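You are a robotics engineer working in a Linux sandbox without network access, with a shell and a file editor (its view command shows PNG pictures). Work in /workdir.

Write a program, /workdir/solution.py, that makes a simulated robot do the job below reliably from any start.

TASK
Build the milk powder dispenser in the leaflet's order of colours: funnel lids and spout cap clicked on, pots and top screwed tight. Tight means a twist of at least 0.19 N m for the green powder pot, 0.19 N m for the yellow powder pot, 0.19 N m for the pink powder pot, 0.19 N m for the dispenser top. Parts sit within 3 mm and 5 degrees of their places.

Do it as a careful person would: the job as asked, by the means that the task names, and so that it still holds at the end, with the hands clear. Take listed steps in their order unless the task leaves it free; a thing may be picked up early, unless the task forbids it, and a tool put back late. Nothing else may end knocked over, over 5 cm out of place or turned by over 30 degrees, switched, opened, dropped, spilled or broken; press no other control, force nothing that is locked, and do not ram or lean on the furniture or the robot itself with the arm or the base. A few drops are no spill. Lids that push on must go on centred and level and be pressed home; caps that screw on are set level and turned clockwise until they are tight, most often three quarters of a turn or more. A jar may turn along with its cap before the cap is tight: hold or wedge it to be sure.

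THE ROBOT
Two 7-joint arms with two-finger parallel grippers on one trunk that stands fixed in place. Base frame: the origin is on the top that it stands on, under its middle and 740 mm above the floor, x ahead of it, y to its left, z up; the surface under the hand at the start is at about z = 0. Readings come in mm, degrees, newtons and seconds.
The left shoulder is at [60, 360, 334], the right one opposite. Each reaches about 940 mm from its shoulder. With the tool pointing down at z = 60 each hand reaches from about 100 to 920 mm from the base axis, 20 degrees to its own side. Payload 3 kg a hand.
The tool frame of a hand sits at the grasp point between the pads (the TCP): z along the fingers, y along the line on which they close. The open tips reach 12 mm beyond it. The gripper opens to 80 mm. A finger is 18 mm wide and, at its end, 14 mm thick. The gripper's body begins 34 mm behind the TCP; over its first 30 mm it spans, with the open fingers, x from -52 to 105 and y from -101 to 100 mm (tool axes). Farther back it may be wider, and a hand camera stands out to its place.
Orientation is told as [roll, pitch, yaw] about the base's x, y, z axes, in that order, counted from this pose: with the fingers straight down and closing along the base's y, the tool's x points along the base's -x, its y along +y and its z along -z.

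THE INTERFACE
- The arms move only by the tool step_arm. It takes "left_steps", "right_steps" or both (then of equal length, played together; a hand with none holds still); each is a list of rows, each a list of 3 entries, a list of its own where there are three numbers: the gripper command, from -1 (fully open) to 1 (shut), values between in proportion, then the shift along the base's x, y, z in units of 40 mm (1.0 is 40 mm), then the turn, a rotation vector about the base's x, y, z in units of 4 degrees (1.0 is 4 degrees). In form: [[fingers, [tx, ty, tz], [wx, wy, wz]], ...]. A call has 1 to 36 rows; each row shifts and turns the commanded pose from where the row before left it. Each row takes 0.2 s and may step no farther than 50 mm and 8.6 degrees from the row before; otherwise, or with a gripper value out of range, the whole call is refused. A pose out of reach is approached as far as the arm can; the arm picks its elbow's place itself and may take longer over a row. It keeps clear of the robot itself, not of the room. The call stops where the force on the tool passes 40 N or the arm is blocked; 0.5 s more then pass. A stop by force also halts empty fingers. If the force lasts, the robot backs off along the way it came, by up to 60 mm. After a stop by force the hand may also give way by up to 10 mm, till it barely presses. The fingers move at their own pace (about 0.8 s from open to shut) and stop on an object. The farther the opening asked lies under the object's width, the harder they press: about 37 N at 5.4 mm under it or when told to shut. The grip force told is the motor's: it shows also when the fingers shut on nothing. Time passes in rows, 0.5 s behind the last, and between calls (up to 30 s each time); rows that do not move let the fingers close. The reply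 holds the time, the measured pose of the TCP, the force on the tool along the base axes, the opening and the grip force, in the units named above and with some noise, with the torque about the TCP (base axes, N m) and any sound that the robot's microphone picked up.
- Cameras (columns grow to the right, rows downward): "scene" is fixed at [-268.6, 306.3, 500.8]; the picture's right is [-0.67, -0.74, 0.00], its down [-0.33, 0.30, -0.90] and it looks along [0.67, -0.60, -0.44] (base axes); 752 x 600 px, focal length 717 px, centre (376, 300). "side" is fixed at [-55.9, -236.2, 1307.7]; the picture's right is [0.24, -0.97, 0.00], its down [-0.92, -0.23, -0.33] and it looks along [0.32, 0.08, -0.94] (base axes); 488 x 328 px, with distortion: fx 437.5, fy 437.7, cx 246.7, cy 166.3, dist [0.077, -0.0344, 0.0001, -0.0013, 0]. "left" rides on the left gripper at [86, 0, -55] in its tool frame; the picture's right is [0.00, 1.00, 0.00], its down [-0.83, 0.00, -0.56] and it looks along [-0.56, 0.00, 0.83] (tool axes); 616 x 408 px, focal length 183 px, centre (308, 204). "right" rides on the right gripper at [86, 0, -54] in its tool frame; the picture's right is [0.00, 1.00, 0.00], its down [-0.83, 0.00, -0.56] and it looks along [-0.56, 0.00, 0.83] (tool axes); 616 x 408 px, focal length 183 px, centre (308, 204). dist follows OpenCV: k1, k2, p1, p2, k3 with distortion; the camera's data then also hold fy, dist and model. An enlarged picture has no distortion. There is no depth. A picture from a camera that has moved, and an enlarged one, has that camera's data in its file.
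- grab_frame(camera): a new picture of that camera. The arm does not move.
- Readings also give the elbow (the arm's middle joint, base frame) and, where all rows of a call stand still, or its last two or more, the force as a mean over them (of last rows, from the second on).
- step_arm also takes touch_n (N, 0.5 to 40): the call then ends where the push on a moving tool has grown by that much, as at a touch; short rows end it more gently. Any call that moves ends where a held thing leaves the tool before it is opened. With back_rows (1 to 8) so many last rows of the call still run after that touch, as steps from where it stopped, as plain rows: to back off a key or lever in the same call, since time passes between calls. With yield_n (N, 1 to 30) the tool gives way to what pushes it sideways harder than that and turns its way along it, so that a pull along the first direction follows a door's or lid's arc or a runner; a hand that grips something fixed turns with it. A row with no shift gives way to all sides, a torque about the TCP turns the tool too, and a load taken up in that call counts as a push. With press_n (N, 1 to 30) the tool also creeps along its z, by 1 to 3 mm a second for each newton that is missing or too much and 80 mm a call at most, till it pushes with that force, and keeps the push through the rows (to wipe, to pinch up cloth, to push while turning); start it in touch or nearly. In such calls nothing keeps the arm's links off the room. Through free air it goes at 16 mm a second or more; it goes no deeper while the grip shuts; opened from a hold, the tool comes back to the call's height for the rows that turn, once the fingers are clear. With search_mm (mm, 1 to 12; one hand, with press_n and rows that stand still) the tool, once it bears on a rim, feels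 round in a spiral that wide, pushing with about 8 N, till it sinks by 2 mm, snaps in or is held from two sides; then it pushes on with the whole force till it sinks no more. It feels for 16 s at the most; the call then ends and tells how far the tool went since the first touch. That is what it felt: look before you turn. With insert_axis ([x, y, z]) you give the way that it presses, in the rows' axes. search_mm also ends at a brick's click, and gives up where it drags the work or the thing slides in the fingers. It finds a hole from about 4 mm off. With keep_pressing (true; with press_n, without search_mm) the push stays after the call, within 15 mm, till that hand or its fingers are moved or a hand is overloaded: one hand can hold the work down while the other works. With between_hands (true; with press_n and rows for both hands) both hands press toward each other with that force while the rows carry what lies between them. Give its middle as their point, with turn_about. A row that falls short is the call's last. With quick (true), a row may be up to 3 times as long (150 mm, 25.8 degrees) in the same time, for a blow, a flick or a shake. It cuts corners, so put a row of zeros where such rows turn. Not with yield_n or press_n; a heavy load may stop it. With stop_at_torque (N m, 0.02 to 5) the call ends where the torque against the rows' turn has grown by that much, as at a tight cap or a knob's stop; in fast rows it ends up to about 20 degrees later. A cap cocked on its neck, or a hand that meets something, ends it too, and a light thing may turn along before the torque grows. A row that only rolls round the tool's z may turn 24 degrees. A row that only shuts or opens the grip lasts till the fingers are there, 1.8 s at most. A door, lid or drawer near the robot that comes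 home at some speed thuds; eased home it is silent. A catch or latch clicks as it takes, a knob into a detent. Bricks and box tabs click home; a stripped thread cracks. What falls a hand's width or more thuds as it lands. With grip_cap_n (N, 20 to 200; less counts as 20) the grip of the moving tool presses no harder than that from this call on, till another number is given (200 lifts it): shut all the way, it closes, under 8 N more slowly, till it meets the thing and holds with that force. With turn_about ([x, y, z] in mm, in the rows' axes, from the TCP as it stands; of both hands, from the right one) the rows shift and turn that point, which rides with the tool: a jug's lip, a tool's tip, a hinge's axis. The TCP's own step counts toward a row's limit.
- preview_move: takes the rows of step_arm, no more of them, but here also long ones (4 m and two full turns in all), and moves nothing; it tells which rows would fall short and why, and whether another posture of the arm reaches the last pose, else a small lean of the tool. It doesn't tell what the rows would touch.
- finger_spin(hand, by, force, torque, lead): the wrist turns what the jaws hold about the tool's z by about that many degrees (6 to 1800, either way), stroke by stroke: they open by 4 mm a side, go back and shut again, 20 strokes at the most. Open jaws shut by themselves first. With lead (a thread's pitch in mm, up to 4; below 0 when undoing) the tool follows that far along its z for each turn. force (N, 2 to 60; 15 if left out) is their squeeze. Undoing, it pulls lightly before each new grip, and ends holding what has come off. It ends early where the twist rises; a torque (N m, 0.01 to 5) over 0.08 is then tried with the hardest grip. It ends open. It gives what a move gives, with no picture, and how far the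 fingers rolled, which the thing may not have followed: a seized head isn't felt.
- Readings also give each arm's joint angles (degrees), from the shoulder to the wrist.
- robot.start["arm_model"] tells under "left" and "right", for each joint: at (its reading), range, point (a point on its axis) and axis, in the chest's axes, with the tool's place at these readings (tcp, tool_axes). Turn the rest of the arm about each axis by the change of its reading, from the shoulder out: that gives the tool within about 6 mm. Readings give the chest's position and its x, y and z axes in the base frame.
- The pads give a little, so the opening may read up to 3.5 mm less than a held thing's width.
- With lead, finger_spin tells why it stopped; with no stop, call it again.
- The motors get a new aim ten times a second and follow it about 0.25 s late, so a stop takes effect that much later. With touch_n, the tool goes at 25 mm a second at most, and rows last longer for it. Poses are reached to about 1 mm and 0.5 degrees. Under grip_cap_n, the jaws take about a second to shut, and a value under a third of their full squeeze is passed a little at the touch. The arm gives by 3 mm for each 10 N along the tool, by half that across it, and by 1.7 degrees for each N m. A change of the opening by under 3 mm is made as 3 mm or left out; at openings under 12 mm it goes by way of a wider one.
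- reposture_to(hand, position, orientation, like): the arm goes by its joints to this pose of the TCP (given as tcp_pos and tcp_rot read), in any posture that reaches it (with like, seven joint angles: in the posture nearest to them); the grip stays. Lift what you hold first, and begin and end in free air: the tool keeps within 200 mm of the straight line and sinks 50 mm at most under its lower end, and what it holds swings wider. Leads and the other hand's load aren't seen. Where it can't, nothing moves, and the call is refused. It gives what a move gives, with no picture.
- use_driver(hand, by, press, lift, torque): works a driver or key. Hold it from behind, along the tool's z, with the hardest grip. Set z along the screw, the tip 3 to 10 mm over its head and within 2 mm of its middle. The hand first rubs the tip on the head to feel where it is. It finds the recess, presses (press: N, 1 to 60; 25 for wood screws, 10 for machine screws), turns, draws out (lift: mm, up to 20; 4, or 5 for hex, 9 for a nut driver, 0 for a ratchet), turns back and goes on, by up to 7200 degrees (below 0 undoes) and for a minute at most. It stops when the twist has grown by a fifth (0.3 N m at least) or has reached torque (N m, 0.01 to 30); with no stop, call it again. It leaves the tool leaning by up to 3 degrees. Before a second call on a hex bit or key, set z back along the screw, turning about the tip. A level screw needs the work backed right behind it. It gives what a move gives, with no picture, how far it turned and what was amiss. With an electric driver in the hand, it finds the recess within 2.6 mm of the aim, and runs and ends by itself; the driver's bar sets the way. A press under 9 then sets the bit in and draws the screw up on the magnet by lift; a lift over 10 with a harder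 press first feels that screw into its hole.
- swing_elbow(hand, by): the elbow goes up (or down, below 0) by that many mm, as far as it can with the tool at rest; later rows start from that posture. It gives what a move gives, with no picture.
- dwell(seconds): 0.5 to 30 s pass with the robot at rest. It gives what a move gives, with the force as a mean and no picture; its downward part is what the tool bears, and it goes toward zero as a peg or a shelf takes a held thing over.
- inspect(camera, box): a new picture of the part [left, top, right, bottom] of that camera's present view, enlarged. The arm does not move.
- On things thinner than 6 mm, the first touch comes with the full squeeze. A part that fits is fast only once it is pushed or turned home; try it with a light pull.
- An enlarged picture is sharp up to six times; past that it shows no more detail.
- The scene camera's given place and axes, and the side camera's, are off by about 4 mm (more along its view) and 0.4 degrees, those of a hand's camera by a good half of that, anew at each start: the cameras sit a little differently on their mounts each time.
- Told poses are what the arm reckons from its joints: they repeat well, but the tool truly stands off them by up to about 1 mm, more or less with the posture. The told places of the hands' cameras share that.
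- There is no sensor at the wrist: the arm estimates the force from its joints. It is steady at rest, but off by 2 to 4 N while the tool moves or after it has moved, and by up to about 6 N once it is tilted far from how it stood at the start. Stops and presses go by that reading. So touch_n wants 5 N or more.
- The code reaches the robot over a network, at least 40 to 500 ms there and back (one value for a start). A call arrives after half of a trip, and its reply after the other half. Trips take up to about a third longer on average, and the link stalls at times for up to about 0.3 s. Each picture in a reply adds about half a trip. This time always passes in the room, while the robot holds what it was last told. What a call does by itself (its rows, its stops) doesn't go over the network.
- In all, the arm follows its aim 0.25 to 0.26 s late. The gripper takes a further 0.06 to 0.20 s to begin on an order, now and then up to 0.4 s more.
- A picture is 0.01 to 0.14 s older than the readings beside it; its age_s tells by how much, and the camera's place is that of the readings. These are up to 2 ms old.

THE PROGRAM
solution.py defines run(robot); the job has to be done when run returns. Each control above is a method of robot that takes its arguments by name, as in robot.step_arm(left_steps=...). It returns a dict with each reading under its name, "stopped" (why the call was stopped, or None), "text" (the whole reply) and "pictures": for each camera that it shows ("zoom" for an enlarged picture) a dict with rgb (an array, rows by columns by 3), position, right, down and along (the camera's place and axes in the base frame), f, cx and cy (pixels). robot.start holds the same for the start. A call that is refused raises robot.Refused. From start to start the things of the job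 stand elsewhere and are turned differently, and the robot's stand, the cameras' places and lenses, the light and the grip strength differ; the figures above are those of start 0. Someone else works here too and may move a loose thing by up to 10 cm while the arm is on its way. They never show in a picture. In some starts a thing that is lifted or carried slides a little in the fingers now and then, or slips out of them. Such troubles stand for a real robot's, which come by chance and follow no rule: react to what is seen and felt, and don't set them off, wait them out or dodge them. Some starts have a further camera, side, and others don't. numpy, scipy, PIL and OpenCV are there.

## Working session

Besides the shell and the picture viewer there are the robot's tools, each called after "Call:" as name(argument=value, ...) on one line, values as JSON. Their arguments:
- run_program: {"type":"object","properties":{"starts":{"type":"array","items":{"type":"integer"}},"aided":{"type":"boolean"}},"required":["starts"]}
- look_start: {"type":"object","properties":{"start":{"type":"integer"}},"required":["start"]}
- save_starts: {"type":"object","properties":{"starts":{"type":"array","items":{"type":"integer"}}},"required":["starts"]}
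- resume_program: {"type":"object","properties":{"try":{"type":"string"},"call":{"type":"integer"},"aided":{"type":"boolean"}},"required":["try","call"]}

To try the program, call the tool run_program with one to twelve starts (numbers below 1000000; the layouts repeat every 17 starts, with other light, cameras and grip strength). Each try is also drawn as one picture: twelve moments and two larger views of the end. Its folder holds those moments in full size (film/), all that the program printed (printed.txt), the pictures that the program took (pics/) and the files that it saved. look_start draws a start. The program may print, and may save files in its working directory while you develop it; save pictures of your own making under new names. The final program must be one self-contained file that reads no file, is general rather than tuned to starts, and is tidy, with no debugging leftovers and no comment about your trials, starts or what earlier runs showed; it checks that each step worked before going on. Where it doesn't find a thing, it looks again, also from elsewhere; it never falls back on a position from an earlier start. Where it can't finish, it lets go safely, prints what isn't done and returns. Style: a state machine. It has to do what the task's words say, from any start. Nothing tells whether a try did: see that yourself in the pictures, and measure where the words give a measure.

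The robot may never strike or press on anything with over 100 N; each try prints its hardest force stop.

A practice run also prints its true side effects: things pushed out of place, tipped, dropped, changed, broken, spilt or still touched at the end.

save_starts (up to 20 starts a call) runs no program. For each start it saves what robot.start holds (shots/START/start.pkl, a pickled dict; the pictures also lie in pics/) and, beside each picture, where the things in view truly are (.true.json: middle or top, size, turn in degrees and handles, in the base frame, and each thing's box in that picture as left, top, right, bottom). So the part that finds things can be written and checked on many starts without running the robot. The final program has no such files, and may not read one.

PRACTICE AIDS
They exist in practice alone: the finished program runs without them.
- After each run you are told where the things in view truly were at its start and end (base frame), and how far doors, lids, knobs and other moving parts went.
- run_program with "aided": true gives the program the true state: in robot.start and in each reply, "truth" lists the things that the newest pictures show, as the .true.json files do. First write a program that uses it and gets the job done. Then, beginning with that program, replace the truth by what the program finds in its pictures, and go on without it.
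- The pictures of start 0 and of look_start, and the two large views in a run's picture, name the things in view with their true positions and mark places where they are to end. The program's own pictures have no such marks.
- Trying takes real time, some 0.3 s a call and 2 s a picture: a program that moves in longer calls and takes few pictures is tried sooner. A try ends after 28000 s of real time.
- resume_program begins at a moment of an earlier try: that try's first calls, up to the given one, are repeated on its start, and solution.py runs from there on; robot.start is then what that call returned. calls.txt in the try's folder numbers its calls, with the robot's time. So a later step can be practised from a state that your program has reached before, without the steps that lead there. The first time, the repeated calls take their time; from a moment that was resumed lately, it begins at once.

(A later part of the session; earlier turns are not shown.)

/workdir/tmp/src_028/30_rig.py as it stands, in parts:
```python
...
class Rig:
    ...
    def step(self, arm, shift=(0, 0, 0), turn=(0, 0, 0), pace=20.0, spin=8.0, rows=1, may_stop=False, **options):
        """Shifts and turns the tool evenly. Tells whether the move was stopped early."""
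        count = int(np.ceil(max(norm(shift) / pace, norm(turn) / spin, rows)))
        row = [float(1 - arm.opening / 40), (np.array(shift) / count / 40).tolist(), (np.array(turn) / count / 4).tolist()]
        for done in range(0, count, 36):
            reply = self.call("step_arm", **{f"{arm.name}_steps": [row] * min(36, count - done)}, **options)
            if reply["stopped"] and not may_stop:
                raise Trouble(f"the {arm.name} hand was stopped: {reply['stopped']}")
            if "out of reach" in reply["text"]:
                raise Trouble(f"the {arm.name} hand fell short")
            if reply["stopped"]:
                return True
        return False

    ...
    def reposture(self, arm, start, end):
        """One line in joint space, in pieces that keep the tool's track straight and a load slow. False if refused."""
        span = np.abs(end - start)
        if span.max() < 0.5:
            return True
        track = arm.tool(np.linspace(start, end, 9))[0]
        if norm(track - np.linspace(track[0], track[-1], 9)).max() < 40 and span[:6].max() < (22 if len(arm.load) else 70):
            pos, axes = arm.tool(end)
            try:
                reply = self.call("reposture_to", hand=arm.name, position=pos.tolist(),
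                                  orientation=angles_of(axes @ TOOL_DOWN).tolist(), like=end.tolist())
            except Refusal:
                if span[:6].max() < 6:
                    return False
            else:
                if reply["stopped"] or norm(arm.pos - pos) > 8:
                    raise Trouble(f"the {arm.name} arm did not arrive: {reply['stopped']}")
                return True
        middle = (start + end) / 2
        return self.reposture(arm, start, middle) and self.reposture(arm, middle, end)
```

Call:
run_program(starts=[46,63,57,66,64,49,52,53,55,58,59,67], aided=true)

```text
start 46: the program ran to its end; ended at 814 s after 531 calls; force stops 0; side effects: none; picture: runs/034_start46/film.png
truly, at the start (base frame, mm): blue powder pot middle [379.0, -277.0, 26.0], turned 164.0 degrees; blue funnel lid middle [104.0, 182.0, 12.0], turned 131.0 degrees; green powder pot middle [644.0, -265.0, 26.0], turned -38.0 degrees; green funnel lid middle [567.0, -384.0, 12.0], turned -62.0 degrees; yellow powder pot middle [207.0, 149.0, 26.0], turned 132.0 degrees; yellow funnel lid middle [229.0, -29.0, 12.0], turned -79.0 degrees; pink powder pot middle [237.0, -263.0, 26.0], turned -174.0 degrees; pink funnel lid middle [482.0, -213.0, 12.0], turned 122.0 degrees; spout cap middle [72.0, -227.0, 6.0], turned -153.0 degrees; dispenser top middle [392.0, -156.0, 14.0], turned 103.0 degrees; dispenser leaflet middle [516.0, 114.0, 133.0], turned -47.0 degrees
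truly, at the end (base frame, mm): blue powder pot middle [380.0, -38.0, 26.0], turned -135.0 degrees; blue funnel lid middle [380.0, -38.0, 58.0], turned 82.0 degrees; green powder pot middle [380.0, -38.0, 80.0], turned -24.0 degrees; green funnel lid middle [380.0, -38.0, 112.0], turned 107.0 degrees; yellow powder pot middle [380.0, -38.0, 134.0], turned -107.0 degrees; yellow funnel lid middle [380.0, -38.0, 166.0], turned 104.0 degrees; pink powder pot middle [380.0, -38.0, 188.0], turned 25.0 degrees; pink funnel lid middle [380.0, -38.0, 220.0], turned 37.0 degrees; spout cap middle [380.0, -38.0, 232.0], turned 80.0 degrees; dispenser top middle [380.0, -38.0, 231.0], turned -4.0 degrees; dispenser leaflet middle [516.0, 114.0, 133.0], turned -47.0 degrees
The dispenser is built.

start 63: the program ran to its end; ended at 722 s after 474 calls; force stops 0; side effects: none; picture: runs/034_start63/film.png
truly, at the start (base frame, mm): blue powder pot middle [379.0, -277.0, 26.0], turned 164.0 degrees; blue funnel lid middle [104.0, 182.0, 12.0], turned 131.0 degrees; green powder pot middle [644.0, -265.0, 26.0], turned -38.0 degrees; green funnel lid middle [567.0, -384.0, 12.0], turned -62.0 degrees; yellow powder pot middle [207.0, 149.0, 26.0], turned 132.0 degrees; yellow funnel lid middle [229.0, -29.0, 12.0], turned -79.0 degrees; pink powder pot middle [237.0, -263.0, 26.0], turned -174.0 degrees; pink funnel lid middle [482.0, -213.0, 12.0], turned 122.0 degrees; spout cap middle [72.0, -227.0, 6.0], turned -153.0 degrees; dispenser top middle [392.0, -156.0, 14.0], turned 103.0 degrees; dispenser leaflet middle [516.0, 114.0, 133.0], turned -47.0 degrees
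truly, at the end (base frame, mm): blue powder pot middle [380.0, -39.0, 26.0], turned -99.0 degrees; blue funnel lid middle [380.0, -39.0, 58.0], turned 107.0 degrees; green powder pot middle [380.0, -39.0, 80.0], turned -1.0 degrees; green funnel lid middle [380.0, -39.0, 112.0], turned 166.0 degrees; yellow powder pot middle [380.0, -39.0, 134.0], turned -61.0 degrees; yellow funnel lid middle [380.0, -39.0, 166.0], turned -161.0 degrees; pink powder pot middle [380.0, -39.0, 188.0], turned 124.0 degrees; pink funnel lid middle [380.0, -39.0, 220.0], turned 152.0 degrees; spout cap middle [221.0, 2.0, 6.0], turned 176.0 degrees; dispenser top middle [392.0, -156.0, 14.0], turned 103.0 degrees; dispenser leaflet middle [517.0, 115.0, 133.0], turned -48.0 degrees
put_down: the left hand was stopped: stopped in row 5 (left hand): the arm was blocked; the commanded pose is now the measured one
put_down: the left hand was stopped: stopped in row 5 (left hand): the arm was blocked (forearm on something outside); the commanded pose is now the measured one
recover: the left hand was stopped: stopped in row 4 (left hand): the arm was blocked (forearm on something outside); the commanded pose is now the measured one
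recover: the left hand was stopped: stopped in row 2 (left hand): the arm was blocked (forearm on something outside); the commanded pose is now the measured one
recover: the left hand was stopped: stopped in row 2 (left hand): the arm was blocked; the commanded pose is now the measured one
recover: the left hand was stopped: stopped in row 2 (left hand): the arm was blocked; the commanded pose is now the measured one
recover: the left hand was stopped: stopped in row 2 (left hand): the arm was blocked (forearm on something outside); the commanded pose is now the measured one
recover: the left hand was stopped: stopped in row 2 (left hand): the arm was blocked (forearm on something outside); the commanded pose is now the measured one
recover: the left hand was stopped: stopped in row 4 (left hand): the arm was blocked; the commanded pose is now the measured one
put_down: the left hand was stopped: stopped in row 5 (left hand): the arm was blocked (forearm on something outside); the commanded pose is now the measured one
recover: the left hand was stopped: stopped in row 4 (left hand): the arm was blocked (forearm on something outside); the commanded pose is now the measured one
give_up: the left hand was stopped: stopped in row 4 (left hand): the arm was blocked (forearm on something outside); the commanded pose is now the measured one
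Not done: spout cap, dispenser top

start 57: the program ran to its end; ended at 1015 s after 503 calls; force stops 0; side effects: none; picture: runs/034_start57/film.png
truly, at the start (base frame, mm): blue powder pot middle [346.0, -264.0, 26.0], turned 62.0 degrees; blue funnel lid middle [188.0, -156.0, 12.0], turned 41.0 degrees; green powder pot middle [437.0, -442.0, 26.0], turned -85.0 degrees; green funnel lid middle [292.0, -352.0, 12.0], turned -123.0 degrees; yellow powder pot middle [192.0, 84.0, 26.0], turned -165.0 degrees; yellow funnel lid middle [62.0, 180.0, 12.0], turned 125.0 degrees; pink powder pot middle [519.0, -294.0, 26.0], turned -1.0 degrees; pink funnel lid middle [645.0, -478.0, 12.0], turned -131.0 degrees; spout cap middle [264.0, -170.0, 6.0], turned 132.0 degrees; dispenser top middle [407.0, -172.0, 14.0], turned 86.0 degrees; dispenser leaflet middle [527.0, 7.0, 133.0], turned -44.0 degrees
truly, at the end (base frame, mm): blue powder pot middle [302.0, -56.0, 26.0], turned 154.0 degrees; blue funnel lid middle [302.0, -56.0, 58.0], turned -129.0 degrees; green powder pot middle [302.0, -56.0, 80.0], turned -12.0 degrees; green funnel lid middle [302.0, -56.0, 112.0], turned 111.0 degrees; yellow powder pot middle [302.0, -56.0, 134.0], turned -141.0 degrees; yellow funnel lid middle [302.0, -56.0, 166.0], turned -146.0 degrees; pink powder pot middle [302.0, -56.0, 188.0], turned -157.0 degrees; pink funnel lid middle [302.0, -56.0, 220.0], turned -152.0 degrees; spout cap middle [302.0, -56.0, 232.0], turned 80.0 degrees; dispenser top middle [302.0, -56.0, 231.0], turned -80.0 degrees
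The dispenser is built.

start 66: the program ran to its end; ended at 768 s after 466 calls; force stops 0; side effects: none; picture: runs/034_start66/film.png
truly, at the start (base frame, mm): blue powder pot middle [217.0, -60.0, 26.0], turned -115.0 degrees; blue funnel lid middle [510.0, 345.0, 12.0], turned -80.0 degrees; green powder pot middle [257.0, -317.0, 26.0], turned -165.0 degrees; green funnel lid middle [350.0, -178.0, 12.0], turned -73.0 degrees; yellow powder pot middle [295.0, 340.0, 26.0], turned 45.0 degrees; yellow funnel lid middle [405.0, -87.0, 12.0], turned 120.0 degrees; pink powder pot middle [382.0, -330.0, 26.0], turned 97.0 degrees; pink funnel lid middle [144.0, -178.0, 12.0], turned 45.0 degrees; spout cap middle [346.0, 99.0, 6.0], turned -85.0 degrees; dispenser top middle [184.0, 83.0, 14.0], turned 5.0 degrees; dispenser leaflet middle [601.0, -105.0, 133.0], turned -96.0 degrees
truly, at the end (base frame, mm): blue powder pot middle [445.0, 181.0, 26.0], turned 6.0 degrees; blue funnel lid middle [445.0, 181.0, 58.0], turned -77.0 degrees; green powder pot middle [445.0, 181.0, 80.0], turned -102.0 degrees; green funnel lid middle [445.0, 181.0, 112.0], turned 64.0 degrees; yellow powder pot middle [445.0, 181.0, 134.0], turned 93.0 degrees; yellow funnel lid middle [445.0, 181.0, 166.0], turned 93.0 degrees; pink powder pot middle [445.0, 181.0, 188.0], turned -94.0 degrees; pink funnel lid middle [445.0, 181.0, 220.0], turned 20.0 degrees; spout cap middle [445.0, 181.0, 232.0], turned 173.0 degrees; dispenser top middle [445.0, 181.0, 231.0], turned 78.0 degrees; dispenser leaflet middle [601.0, -105.0, 133.0], turned -96.0 degrees
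The dispenser is built.

start 64: the program ran to its end; ended at 1021 s after 562 calls; force stops 0; side effects: none; picture: runs/034_start64/film.png
truly, at the start (base frame, mm): blue powder pot middle [261.0, -145.0, 26.0], turned 72.0 degrees; blue funnel lid middle [144.0, -191.0, 12.0], turned 83.0 degrees; green powder pot middle [381.0, -297.0, 26.0], turned 51.0 degrees; green funnel lid middle [305.0, -6.0, 12.0], turned -179.0 degrees; yellow powder pot middle [100.0, 83.0, 26.0], turned -154.0 degrees; yellow funnel lid middle [217.0, 70.0, 12.0], turned -60.0 degrees; pink powder pot middle [594.0, -471.0, 26.0], turned -54.0 degrees; pink funnel lid middle [496.0, -367.0, 12.0], turned -33.0 degrees; spout cap middle [232.0, -251.0, 6.0], turned -48.0 degrees; dispenser top middle [37.0, 158.0, 14.0], turned -15.0 degrees; dispenser leaflet middle [496.0, 60.0, 133.0], turned -48.0 degrees
truly, at the end (base frame, mm): blue powder pot middle [459.0, -201.0, 26.0], turned 148.0 degrees; blue funnel lid middle [459.0, -201.0, 58.0], turned 11.0 degrees; green powder pot middle [459.0, -201.0, 80.0], turned 55.0 degrees; green funnel lid middle [459.0, -201.0, 112.0], turned -140.0 degrees; yellow powder pot middle [459.0, -201.0, 134.0], turned 36.0 degrees; yellow funnel lid middle [459.0, -201.0, 166.0], turned 44.0 degrees; pink powder pot middle [459.0, -201.0, 188.0], turned 168.0 degrees; pink funnel lid middle [459.0, -201.0, 220.0], turned -163.0 degrees; spout cap middle [459.0, -201.0, 232.0], turned -174.0 degrees; dispenser top middle [459.0, -201.0, 231.0], turned 3.0 degrees
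put_down: the right hand was stopped: stopped in row 7 (right hand): the held thing left the tool; the commanded pose is now the measured one
The dispenser is built.

start 49: the program ran to its end; ended at 937 s after 484 calls; force stops 0; side effects: none; picture: runs/034_start49/film.png
truly, at the start (base frame, mm): blue powder pot middle [217.0, -60.0, 26.0], turned -115.0 degrees; blue funnel lid middle [510.0, 345.0, 12.0], turned -80.0 degrees; green powder pot middle [257.0, -317.0, 26.0], turned -165.0 degrees; green funnel lid middle [350.0, -178.0, 12.0], turned -73.0 degrees; yellow powder pot middle [295.0, 339.0, 26.0], turned 45.0 degrees; yellow funnel lid middle [405.0, -87.0, 12.0], turned 120.0 degrees; pink powder pot middle [382.0, -330.0, 26.0], turned 97.0 degrees; pink funnel lid middle [144.0, -178.0, 12.0], turned 45.0 degrees; spout cap middle [346.0, 99.0, 6.0], turned -85.0 degrees; dispenser top middle [184.0, 83.0, 14.0], turned 5.0 degrees; dispenser leaflet middle [601.0, -105.0, 133.0], turned -96.0 degrees
truly, at the end (base frame, mm): blue powder pot middle [440.0, 178.0, 26.0], turned -11.0 degrees; blue funnel lid middle [440.0, 178.0, 58.0], turned -101.0 degrees; green powder pot middle [440.0, 178.0, 80.0], turned -61.0 degrees; green funnel lid middle [440.0, 178.0, 112.0], turned 49.0 degrees; yellow powder pot middle [440.0, 178.0, 134.0], turned 16.0 degrees; yellow funnel lid middle [440.0, 178.0, 166.0], turned 95.0 degrees; pink powder pot middle [440.0, 178.0, 188.0], turned -86.0 degrees; pink funnel lid middle [440.0, 178.0, 220.0], turned 6.0 degrees; spout cap middle [440.0, 178.0, 232.0], turned 172.0 degrees; dispenser top middle [440.0, 178.0, 231.0], turned -146.0 degrees; dispenser leaflet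 middle [601.0, -105.0, 133.0], turned -96.0 degrees
The dispenser is built.

start 52: the program ran to its end; ended at 823 s after 540 calls; force stops 0; side effects: none; picture: runs/034_start52/film.png
truly, at the start (base frame, mm): blue powder pot middle [202.0, -92.0, 26.0], turned -131.0 degrees; blue funnel lid middle [310.0, -314.0, 12.0], turned 175.0 degrees; green powder pot middle [455.0, -479.0, 26.0], turned 62.0 degrees; green funnel lid middle [404.0, -169.0, 12.0], turned -51.0 degrees; yellow powder pot middle [58.0, 98.0, 26.0], turned -75.0 degrees; yellow funnel lid middle [176.0, -213.0, 12.0], turned 51.0 degrees; pink powder pot middle [517.0, -219.0, 26.0], turned 24.0 degrees; pink funnel lid middle [368.0, -408.0, 12.0], turned 152.0 degrees; spout cap middle [106.0, 38.0, 6.0], turned -113.0 degrees; dispenser top middle [247.0, 59.0, 14.0], turned 28.0 degrees; dispenser leaflet middle [498.0, 93.0, 133.0], turned -58.0 degrees
truly, at the end (base frame, mm): blue powder pot middle [391.0, -279.0, 26.0], turned 64.0 degrees; blue funnel lid middle [391.0, -279.0, 58.0], turned -139.0 degrees; green powder pot middle [391.0, -279.0, 80.0], turned 81.0 degrees; green funnel lid middle [391.0, -279.0, 112.0], turned 104.0 degrees; yellow powder pot middle [391.0, -279.0, 134.0], turned 146.0 degrees; yellow funnel lid middle [391.0, -279.0, 166.0], turned 154.0 degrees; pink powder pot middle [390.0, -279.0, 189.0], turned 132.0 degrees; pink funnel lid middle [390.0, -279.0, 221.0], turned -74.0 degrees; spout cap middle [390.0, -279.0, 233.0], turned 99.0 degrees; dispenser top middle [390.0, -279.0, 231.0], turned 175.0 degrees; dispenser leaflet middle [498.0, 93.0, 133.0], turned -58.0 degrees
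put_down: the left hand was stopped: stopped in row 3 (left hand): the held thing left the tool; the commanded pose is now the measured one
carry: the left hand was stopped: stopped in row 7 (left hand): the held thing left the tool; the commanded pose is now the measured one
grasp: the left hand was stopped: stopped in row 5 (left hand): the held thing left the tool; the commanded pose is now the measured one
The dispenser is built.

start 53: the program ran to its end; ended at 966 s after 538 calls; force stops 0; side effects: none; picture: runs/034_start53/film.png
truly, at the start (base frame, mm): blue powder pot middle [154.0, -219.0, 26.0], turned 64.0 degrees; blue funnel lid middle [273.0, 65.0, 12.0], turned -50.0 degrees; green powder pot middle [476.0, -384.0, 26.0], turned -157.0 degrees; green funnel lid middle [262.0, -280.0, 12.0], turned -165.0 degrees; yellow powder pot middle [156.0, -10.0, 26.0], turned 64.0 degrees; yellow funnel lid middle [230.0, -173.0, 12.0], turned 56.0 degrees; pink powder pot middle [320.0, -66.0, 26.0], turned -3.0 degrees; pink funnel lid middle [436.0, -252.0, 12.0], turned -172.0 degrees; spout cap middle [73.0, -157.0, 6.0], turned -119.0 degrees; dispenser top middle [318.0, -213.0, 14.0], turned 46.0 degrees; dispenser leaflet middle [592.0, 16.0, 133.0], turned -54.0 degrees
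truly, at the end (base frame, mm): blue powder pot middle [439.0, -122.0, 26.0], turned 168.0 degrees; blue funnel lid middle [439.0, -122.0, 58.0], turned -69.0 degrees; green powder pot middle [439.0, -122.0, 80.0], turned -177.0 degrees; green funnel lid middle [439.0, -122.0, 112.0], turned 28.0 degrees; yellow powder pot middle [439.0, -122.0, 134.0], turned 21.0 degrees; yellow funnel lid middle [439.0, -122.0, 166.0], turned -107.0 degrees; pink powder pot middle [439.0, -122.0, 188.0], turned 74.0 degrees; pink funnel lid middle [439.0, -122.0, 220.0], turned -79.0 degrees; spout cap middle [439.0, -122.0, 232.0], turned 170.0 degrees; dispenser top middle [439.0, -122.0, 231.0], turned -145.0 degrees; dispenser leaflet middle [592.0, 16.0, 133.0], turned -54.0 degrees
carry: the right hand was stopped: stopped in row 8 (right hand): the held thing left the tool; the commanded pose is now the measured one
set_on: the pink funnel lid is not in the fingers as it was
The dispenser is built.

start 55: the program ran to its end; ended at 732 s after 486 calls; force stops 0; side effects: none; picture: runs/034_start55/film.png
truly, at the start (base frame, mm): blue powder pot middle [41.0, -168.0, 26.0], turned 31.0 degrees; blue funnel lid middle [332.0, -184.0, 12.0], turned -180.0 degrees; green powder pot middle [290.0, -345.0, 26.0], turned -118.0 degrees; green funnel lid middle [130.0, -45.0, 12.0], turned 75.0 degrees; yellow powder pot middle [207.0, 217.0, 26.0], turned -27.0 degrees; yellow funnel lid middle [528.0, 117.0, 12.0], turned 130.0 degrees; pink powder pot middle [309.0, -97.0, 26.0], turned 115.0 degrees; pink funnel lid middle [231.0, -232.0, 12.0], turned -124.0 degrees; spout cap middle [415.0, -194.0, 6.0], turned -113.0 degrees; dispenser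 top middle [175.0, 49.0, 14.0], turned 106.0 degrees; dispenser leaflet middle [587.0, -245.0, 133.0], turned -87.0 degrees
truly, at the end (base frame, mm): blue powder pot middle [384.0, 179.0, 26.0], turned 126.0 degrees; blue funnel lid middle [384.0, 179.0, 58.0], turned 83.0 degrees; green powder pot middle [384.0, 179.0, 80.0], turned 84.0 degrees; green funnel lid middle [384.0, 179.0, 112.0], turned 123.0 degrees; yellow powder pot middle [384.0, 179.0, 134.0], turned 173.0 degrees; yellow funnel lid middle [384.0, 179.0, 166.0], turned -67.0 degrees; pink powder pot middle [384.0, 179.0, 188.0], turned -144.0 degrees; pink funnel lid middle [384.0, 179.0, 220.0], turned -171.0 degrees; spout cap middle [384.0, 179.0, 232.0], turned -52.0 degrees; dispenser top middle [384.0, 179.0, 231.0], turned 30.0 degrees; dispenser leaflet middle [587.0, -245.0, 133.0], turned -87.0 degrees
tighten: the other hand cannot reach the lid
The dispenser is built.

start 58: the program ran to its end; ended at 946 s after 579 calls; force stops 0; side effects: none; picture: runs/034_start58/film.png
truly, at the start (base frame, mm): blue powder pot middle [240.0, -269.0, 26.0], turned -34.0 degrees; blue funnel lid middle [-114.0, 136.0, 12.0], turned 19.0 degrees; green powder pot middle [502.0, -185.0, 26.0], turned -9.0 degrees; green funnel lid middle [416.0, -331.0, 12.0], turned -6.0 degrees; yellow powder pot middle [152.0, 68.0, 26.0], turned 128.0 degrees; yellow funnel lid middle [300.0, -128.0, 12.0], turned 20.0 degrees; pink powder pot middle [299.0, -1.0, 26.0], turned -32.0 degrees; pink funnel lid middle [352.0, -207.0, 12.0], turned 136.0 degrees; spout cap middle [93.0, -202.0, 6.0], turned -15.0 degrees; dispenser top middle [194.0, -167.0, 14.0], turned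 136.0 degrees; dispenser leaflet middle [592.0, 14.0, 133.0], turned -37.0 degrees
truly, at the end (base frame, mm): blue powder pot middle [422.0, -122.0, 26.0], turned 70.0 degrees; blue funnel lid middle [422.0, -122.0, 58.0], turned -164.0 degrees; green powder pot middle [422.0, -122.0, 80.0], turned -63.0 degrees; green funnel lid middle [422.0, -122.0, 112.0], turned 116.0 degrees; yellow powder pot middle [422.0, -122.0, 134.0], turned -162.0 degrees; yellow funnel lid middle [422.0, -122.0, 166.0], turned -160.0 degrees; pink powder pot middle [422.0, -122.0, 189.0], turned 44.0 degrees; pink funnel lid middle [422.0, -122.0, 221.0], turned 5.0 degrees; spout cap middle [422.0, -122.0, 233.0], turned -85.0 degrees; dispenser top middle [422.0, -122.0, 231.0], turned -42.0 degrees; dispenser leaflet middle [592.0, 14.0, 133.0], turned -37.0 degrees
approach: there is no free way for the arm
The dispenser is built.

start 59: the program ran to its end; ended at 763 s after 502 calls; force stops 0; side effects: none; picture: runs/034_start59/film.png
truly, at the start (base frame, mm): blue powder pot middle [428.0, -190.0, 26.0], turned 136.0 degrees; blue funnel lid middle [123.0, 44.0, 12.0], turned 137.0 degrees; green powder pot middle [658.0, -294.0, 26.0], turned -72.0 degrees; green funnel lid middle [563.0, -376.0, 12.0], turned -155.0 degrees; yellow powder pot middle [41.0, 188.0, 26.0], turned -40.0 degrees; yellow funnel lid middle [223.0, -57.0, 12.0], turned 120.0 degrees; pink powder pot middle [342.0, -34.0, 26.0], turned 88.0 degrees; pink funnel lid middle [314.0, -164.0, 12.0], turned -87.0 degrees; spout cap middle [280.0, 124.0, 6.0], turned -98.0 degrees; dispenser top middle [122.0, -193.0, 14.0], turned -140.0 degrees; dispenser leaflet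 middle [560.0, 71.0, 133.0], turned -47.0 degrees
truly, at the end (base frame, mm): blue powder pot middle [502.0, -159.0, 26.0], turned 173.0 degrees; blue funnel lid middle [502.0, -159.0, 58.0], turned 69.0 degrees; green powder pot middle [502.0, -159.0, 80.0], turned -25.0 degrees; green funnel lid middle [502.0, -159.0, 112.0], turned -49.0 degrees; yellow powder pot middle [502.0, -159.0, 134.0], turned 11.0 degrees; yellow funnel lid middle [502.0, -159.0, 166.0], turned -70.0 degrees; pink powder pot middle [502.0, -159.0, 189.0], turned 170.0 degrees; pink funnel lid middle [502.0, -159.0, 221.0], turned -158.0 degrees; spout cap middle [502.0, -159.0, 233.0], turned 101.0 degrees; dispenser top middle [502.0, -159.0, 231.0], turned 163.0 degrees; dispenser leaflet middle [560.0, 71.0, 133.0], turned -47.0 degrees
carry: the right hand was stopped: stopped in row 9 (right hand): the held thing left the tool; the commanded pose is now the measured one
The dispenser is built.

start 67: the program ran to its end; ended at 797 s after 534 calls; force stops 0; side effects: none; picture: runs/034_start67/film.png
truly, at the start (base frame, mm): blue powder pot middle [202.0, -259.0, 26.0], turned -75.0 degrees; blue funnel lid middle [120.0, 160.0, 12.0], turned 118.0 degrees; green powder pot middle [584.0, -469.0, 26.0], turned 105.0 degrees; green funnel lid middle [400.0, -243.0, 12.0], turned -154.0 degrees; yellow powder pot middle [240.0, 71.0, 26.0], turned -14.0 degrees; yellow funnel lid middle [489.0, -159.0, 12.0], turned -139.0 degrees; pink powder pot middle [343.0, -54.0, 26.0], turned -110.0 degrees; pink funnel lid middle [496.0, -291.0, 12.0], turned 121.0 degrees; spout cap middle [298.0, -250.0, 6.0], turned 84.0 degrees; dispenser top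 middle [137.0, -50.0, 14.0], turned 81.0 degrees; dispenser leaflet middle [477.0, 122.0, 133.0], turned -35.0 degrees
truly, at the end (base frame, mm): blue powder pot middle [423.0, -100.0, 26.0], turned 2.0 degrees; blue funnel lid middle [423.0, -100.0, 58.0], turned 87.0 degrees; green powder pot middle [423.0, -100.0, 80.0], turned 136.0 degrees; green funnel lid middle [423.0, -100.0, 112.0], turned -80.0 degrees; yellow powder pot middle [423.0, -100.0, 134.0], turned 179.0 degrees; yellow funnel lid middle [423.0, -100.0, 166.0], turned -169.0 degrees; pink powder pot middle [423.0, -100.0, 188.0], turned -108.0 degrees; pink funnel lid middle [423.0, -100.0, 220.0], turned 34.0 degrees; spout cap middle [423.0, -100.0, 232.0], turned -104.0 degrees; dispenser top middle [423.0, -100.0, 231.0], turned 54.0 degrees; dispenser leaflet middle [477.0, 122.0, 133.0], turned -35.0 degrees
set_on: the spout cap sits 8.9 mm too high
The dispenser is built.
```

```bash
cd /workdir; tail -32 runs/034_start63/log.txt | cut -c1-170; grep -n "leaflet" runs/034_start63/log.txt | head -1; tail -42 runs/034_start63/calls.txt | tr '\n' ';' | sed 's/ s / /g; s/step_arm/S/g; s/reposture_to/R/g'; echo; grep -B8 -A10 "8.9 mm too high" runs/034_start67/log.txt | cut -c1-170; python3 tmp/stats.py 034
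```

```text
  in_hand #101 pink funnel lid [ 0.16  0.09  0.07 -0.25] q 0.60  true [-0.12  0.75  0.1 ] 0 w 18.8
  measure #102 pink powder pot right err [ 0.04 -0.09] z -0.0 q 0.62 tilt 0
  landed pink funnel lid 47.9
   call 419 step_arm ['heard: snap']
  pressed pink funnel lid 45.59958550268445 ['heard: snap'] true z 47.0 rel 27.0 base [380.0, -39.0, 26.0] 0
  measure #103 pink funnel lid right err [ 0.38 -0.58] z 0.5 q 0.66 tilt 0
[430] go_empty spout cap left score -5 lean 30 spot [240. -40.]
  scan #104 left spocap [0. 0.]
  measure #105 spout cap left err [-0.69  0.61] z 0.3 q 0.76 tilt 0
  in_hand #106 spout cap [-0.09 -0.49  0.41 -1.55] q 0.65 fresh true [-0.35 -0.32  0.2 ] 0 w 26.3
[442] put_down spout cap left score -1 lean 30 spot [240. -40.]
  in_hand #107 spout cap [ 1.92  0.09 -1.59  6.59] q 0.56  true [-0.77 -0.21 -0.36] 0 w 26.3
put_down: the left hand was stopped: stopped in row 5 (left hand): the arm was blocked; the commanded pose is now the measured one
[447] put_down spout cap left score 2 lean 30 spot [240. -40.]
  in_hand #108 spout cap [-0.24  0.07 -0.43  2.02] q 0.54  true [ 0.46 -0.22 -1.4 ] 0 w 26.3
put_down: the left hand was stopped: stopped in row 5 (left hand): the arm was blocked (forearm on something outside); the commanded pose is now the measured one
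recover: the left hand was stopped: stopped in row 4 (left hand): the arm was blocked (forearm on something outside); the commanded pose is now the measured one
recover: the left hand was stopped: stopped in row 2 (left hand): the arm was blocked (forearm on something outside); the commanded pose is now the measured one
recover: the left hand was stopped: stopped in row 2 (left hand): the arm was blocked; the commanded pose is now the measured one
recover: the left hand was stopped: stopped in row 2 (left hand): the arm was blocked; the commanded pose is now the measured one
recover: the left hand was stopped: stopped in row 2 (left hand): the arm was blocked (forearm on something outside); the commanded pose is now the measured one
recover: the left hand was stopped: stopped in row 2 (left hand): the arm was blocked (forearm on something outside); the commanded pose is now the measured one
recover: the left hand was stopped: stopped in row 4 (left hand): the arm was blocked; the commanded pose is now the measured one
[458] put_down spout cap left score 2 lean 30 spot [240. -40.]
  in_hand #109 spout cap [ 0.04  0.25 -0.39  2.02] q 0.53  true [ 0.83 -0.2  -1.96] 0 w 26.3
put_down: the left hand was stopped: stopped in row 5 (left hand): the arm was blocked (forearm on something outside); the commanded pose is now the measured one
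recover: the left hand was stopped: stopped in row 4 (left hand): the arm was blocked (forearm on something outside); the commanded pose is now the measured one
give_up: the left hand was stopped: stopped in row 4 (left hand): the arm was blocked (forearm on something outside); the commanded pose is now the measured one
[464] put_down spout cap left score -2 lean 30 spot [220.   0.]
  in_hand #110 spout cap [ 0.4   0.13 -0.56  1.81] q 0.54  true [ 0.03 -0.59 -2.19] 0 w 26.3
   TRUTH MOVED spout cap [221.0, 0.0, 16.0] [221.0, 2.0, 6.0] 0
Not done: spout cap, dispenser top
1:  leaflet Leaflet(middle=array([512.6, 113.4]), yaw=np.float64(-47.35)) 0.89828974
431 664.5 S;432 665.8 S;433 666.5 S;434 667.4 S;435 668.6 S;436 668.7 inspect;437 670.6 S;438 673.2 S;439 674.0 R;440 675.2 R;441 675.3 inspect;442 678.0 S;443 680.0 S;444 681.3 S;445 682.3 R;446 682.4 inspect;447 685.0 S;448 686.3 S;449 687.2 S;450 688.1 S;451 689.0 S;452 690.0 S;453 691.8 S;454 693.9 S;455 695.0 S;456 696.1 R;457 696.2 inspect;458 699.1 S;459 701.2 S;460 703.4 S;461 706.0 S;462 707.2 R;463 707.3 inspect;464 709.1 S;465 711.0 S;466 712.2 S;467 713.6 S;468 716.2 R;469 717.6 R;470 719.2 R;471 720.7 R;472 722.3 R;
[437] go_empty spout cap left score 18 lean -0 spot None
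  scan #83 left spocap [-1. -1.]
  measure #84 spout cap left err [-0.71 -0.39] z 0.2 q 0.73 tilt 0
  in_hand #85 spout cap [-0.36  0.6   1.38  0.14] q 0.58 fresh true [-0.63  0.59 -0.01] 0 w 26.0
[449] carry spout cap left score 18 lean -0 spot None
  in_hand #86 spout cap [7.74 0.76 6.08 7.59] q 0.34  true [-0.13  0.98  0.5 ] 0 w 26.0
  measure #87 pink funnel lid left err [-0.84 -0.26] z 2.0 q 0.64 tilt 0
  landed spout cap 28.93
set_on: the spout cap sits 8.9 mm too high
[460] carry spout cap left score 21 lean -0 spot None
  in_hand #88 spout cap [ -6.97  -0.05  -6.93 -14.56] q 0.38  true [-7.99  0.39 -5.5 ] 8 w 25.8
  measure #89 pink funnel lid left err [-0.53 -0.28] z 2.0 q 0.65 tilt 0
  landed spout cap 20.56
   call 467 step_arm ['heard: snap']
  pressed spout cap 18.95918403188304 ['heard: snap'] true z 18.0 rel 222.0 base [423.0, -99.0, 26.0] 0
  measure #90 spout cap left err [ 0.04 -0.16] z 1.7 q 0.62 tilt 0
[475] go_empty dispenser top left score 10 lean -0 spot None
  scan #91 left distop [-0. -1.]
  measure #92 dispenser top left err [-0.05 -0.05] z -1.0 q 0.79 tilt 0
measure pot 135 x y z q [-1.18 -0.86 -0.15  0.6   1.24] [-1.23 -0.89 -0.13  0.71  1.58] [-1.8 -1.3 -0.1  0.9  1.2] [0.54 0.58 0.64 0.69 0.73]
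measure lid 158 x y z q [-1.94 -0.9  -0.12  0.63  1.23] [-1.33 -0.92 -0.16  0.76  2.07] [-1.   -0.3   0.4   1.62  2.3 ] [0.57 0.6  0.66 0.72 0.76]
measure cap 27 x y z q [-1.49 -0.92 -0.15  0.48  0.91] [-1.51 -1.18 -0.13  0.61  0.74] [-1.8  -0.82  0.6   1.7   2.2 ] [0.51 0.58 0.73 0.78 0.79]
measure top 23 x y z q [-1.3  -0.89  0.01  1.26  1.35] [-1.34 -1.22  0.    1.12  1.37] [-2.   -1.9  -1.2   0.06  0.3 ] [0.61 0.62 0.72 0.81 0.82]
in_hand potF 74 x z tilt q [-1.66 -0.86 -0.11  0.61  1.27] [-0.69 -0.45  0.11  0.77  0.87] [-0.28 -0.17  0.21  0.73  1.01] [0.55 0.56 0.61 0.67 0.68]
in_hand pot 73 x z tilt q [-0.56 -0.32  0.07  0.54  0.88] [-0.82 -0.5  -0.03  0.42  0.5 ] [-0.65 -0.47 -0.07  0.32  0.78] [0.52 0.54 0.59 0.64 0.68]
in_hand lidF 51 x z tilt q [-0.67 -0.44  0.12  2.64  3.26] [-2.69 -2.36 -0.2   0.56  0.77] [-1.71 -1.07  0.36  0.75  2.19] [0.48 0.51 0.63 0.69 0.71]
in_hand lid 51 x z tilt q [-1.46 -0.22  0.09  0.7   1.17] [-1.08 -0.55 -0.12  0.53  1.39] [-2.07 -1.16 -0.03  0.34  0.96] [0.46 0.54 0.63 0.69 0.7 ]
in_hand capF 16 x z tilt q [-0.88 -0.82 -0.23  0.42  1.39] [-1.78 -0.67  0.35  1.38  1.4 ] [-2.71 -2.28  0.13  2.44  7.3 ] [0.47 0.55 0.65 0.74 0.79]
in_hand cap 18 x z tilt q [-6.97 -1.86  0.14  3.12  7.74] [-6.93 -3.29 -0.46  2.28  6.08] [-14.56  -9.43   0.93   6.74   7.59] [0.34 0.36 0.55 0.6  0.62]
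in_hand topF 12 x z tilt q [0.39 0.42 0.72 1.07 1.25] [-1.5  -1.47 -0.97 -0.53 -0.49] [-0.69 -0.67 -0.27  0.57  0.91] [0.62 0.65 0.71 0.76 0.77]
in_hand top 11 x z tilt q [-0.3  -0.27  0.01  0.3   0.39] [-4.45 -2.59 -0.01  0.27  0.37] [-0.64 -0.39  0.38  1.    1.07] [0.56 0.57 0.61 0.69 0.7 ]
landed lid 48 [46.72 46.97 47.5  47.96 48.  ]
landed pot 36 [12.7  13.   13.3  13.83 13.9 ]
landed cap 12 [18.96 19.04 19.62 24.33 28.93]
landed top 11 [13.35 13.43 13.8  13.95 14.  ]
pressed lid 48 [44.7  44.83 45.65 46.26 46.4 ]
pressed cap 11 [16.   16.15 18.2  18.91 18.96]
stroke 0 47 [1.6 1.8 2.  2.3 2.4]
stroke 1 47 [1.3 1.7 2.  2.3 2.4]
stroke 2 47 [0.3  0.8  1.2  3.29 3.9 ]
stroke 3 3 [0.4  0.46 1.   1.   1.  ]
twist final [0.42 0.42 0.52 0.79 0.93] steps [ 1.   1.   5.  10.1 12. ]
```

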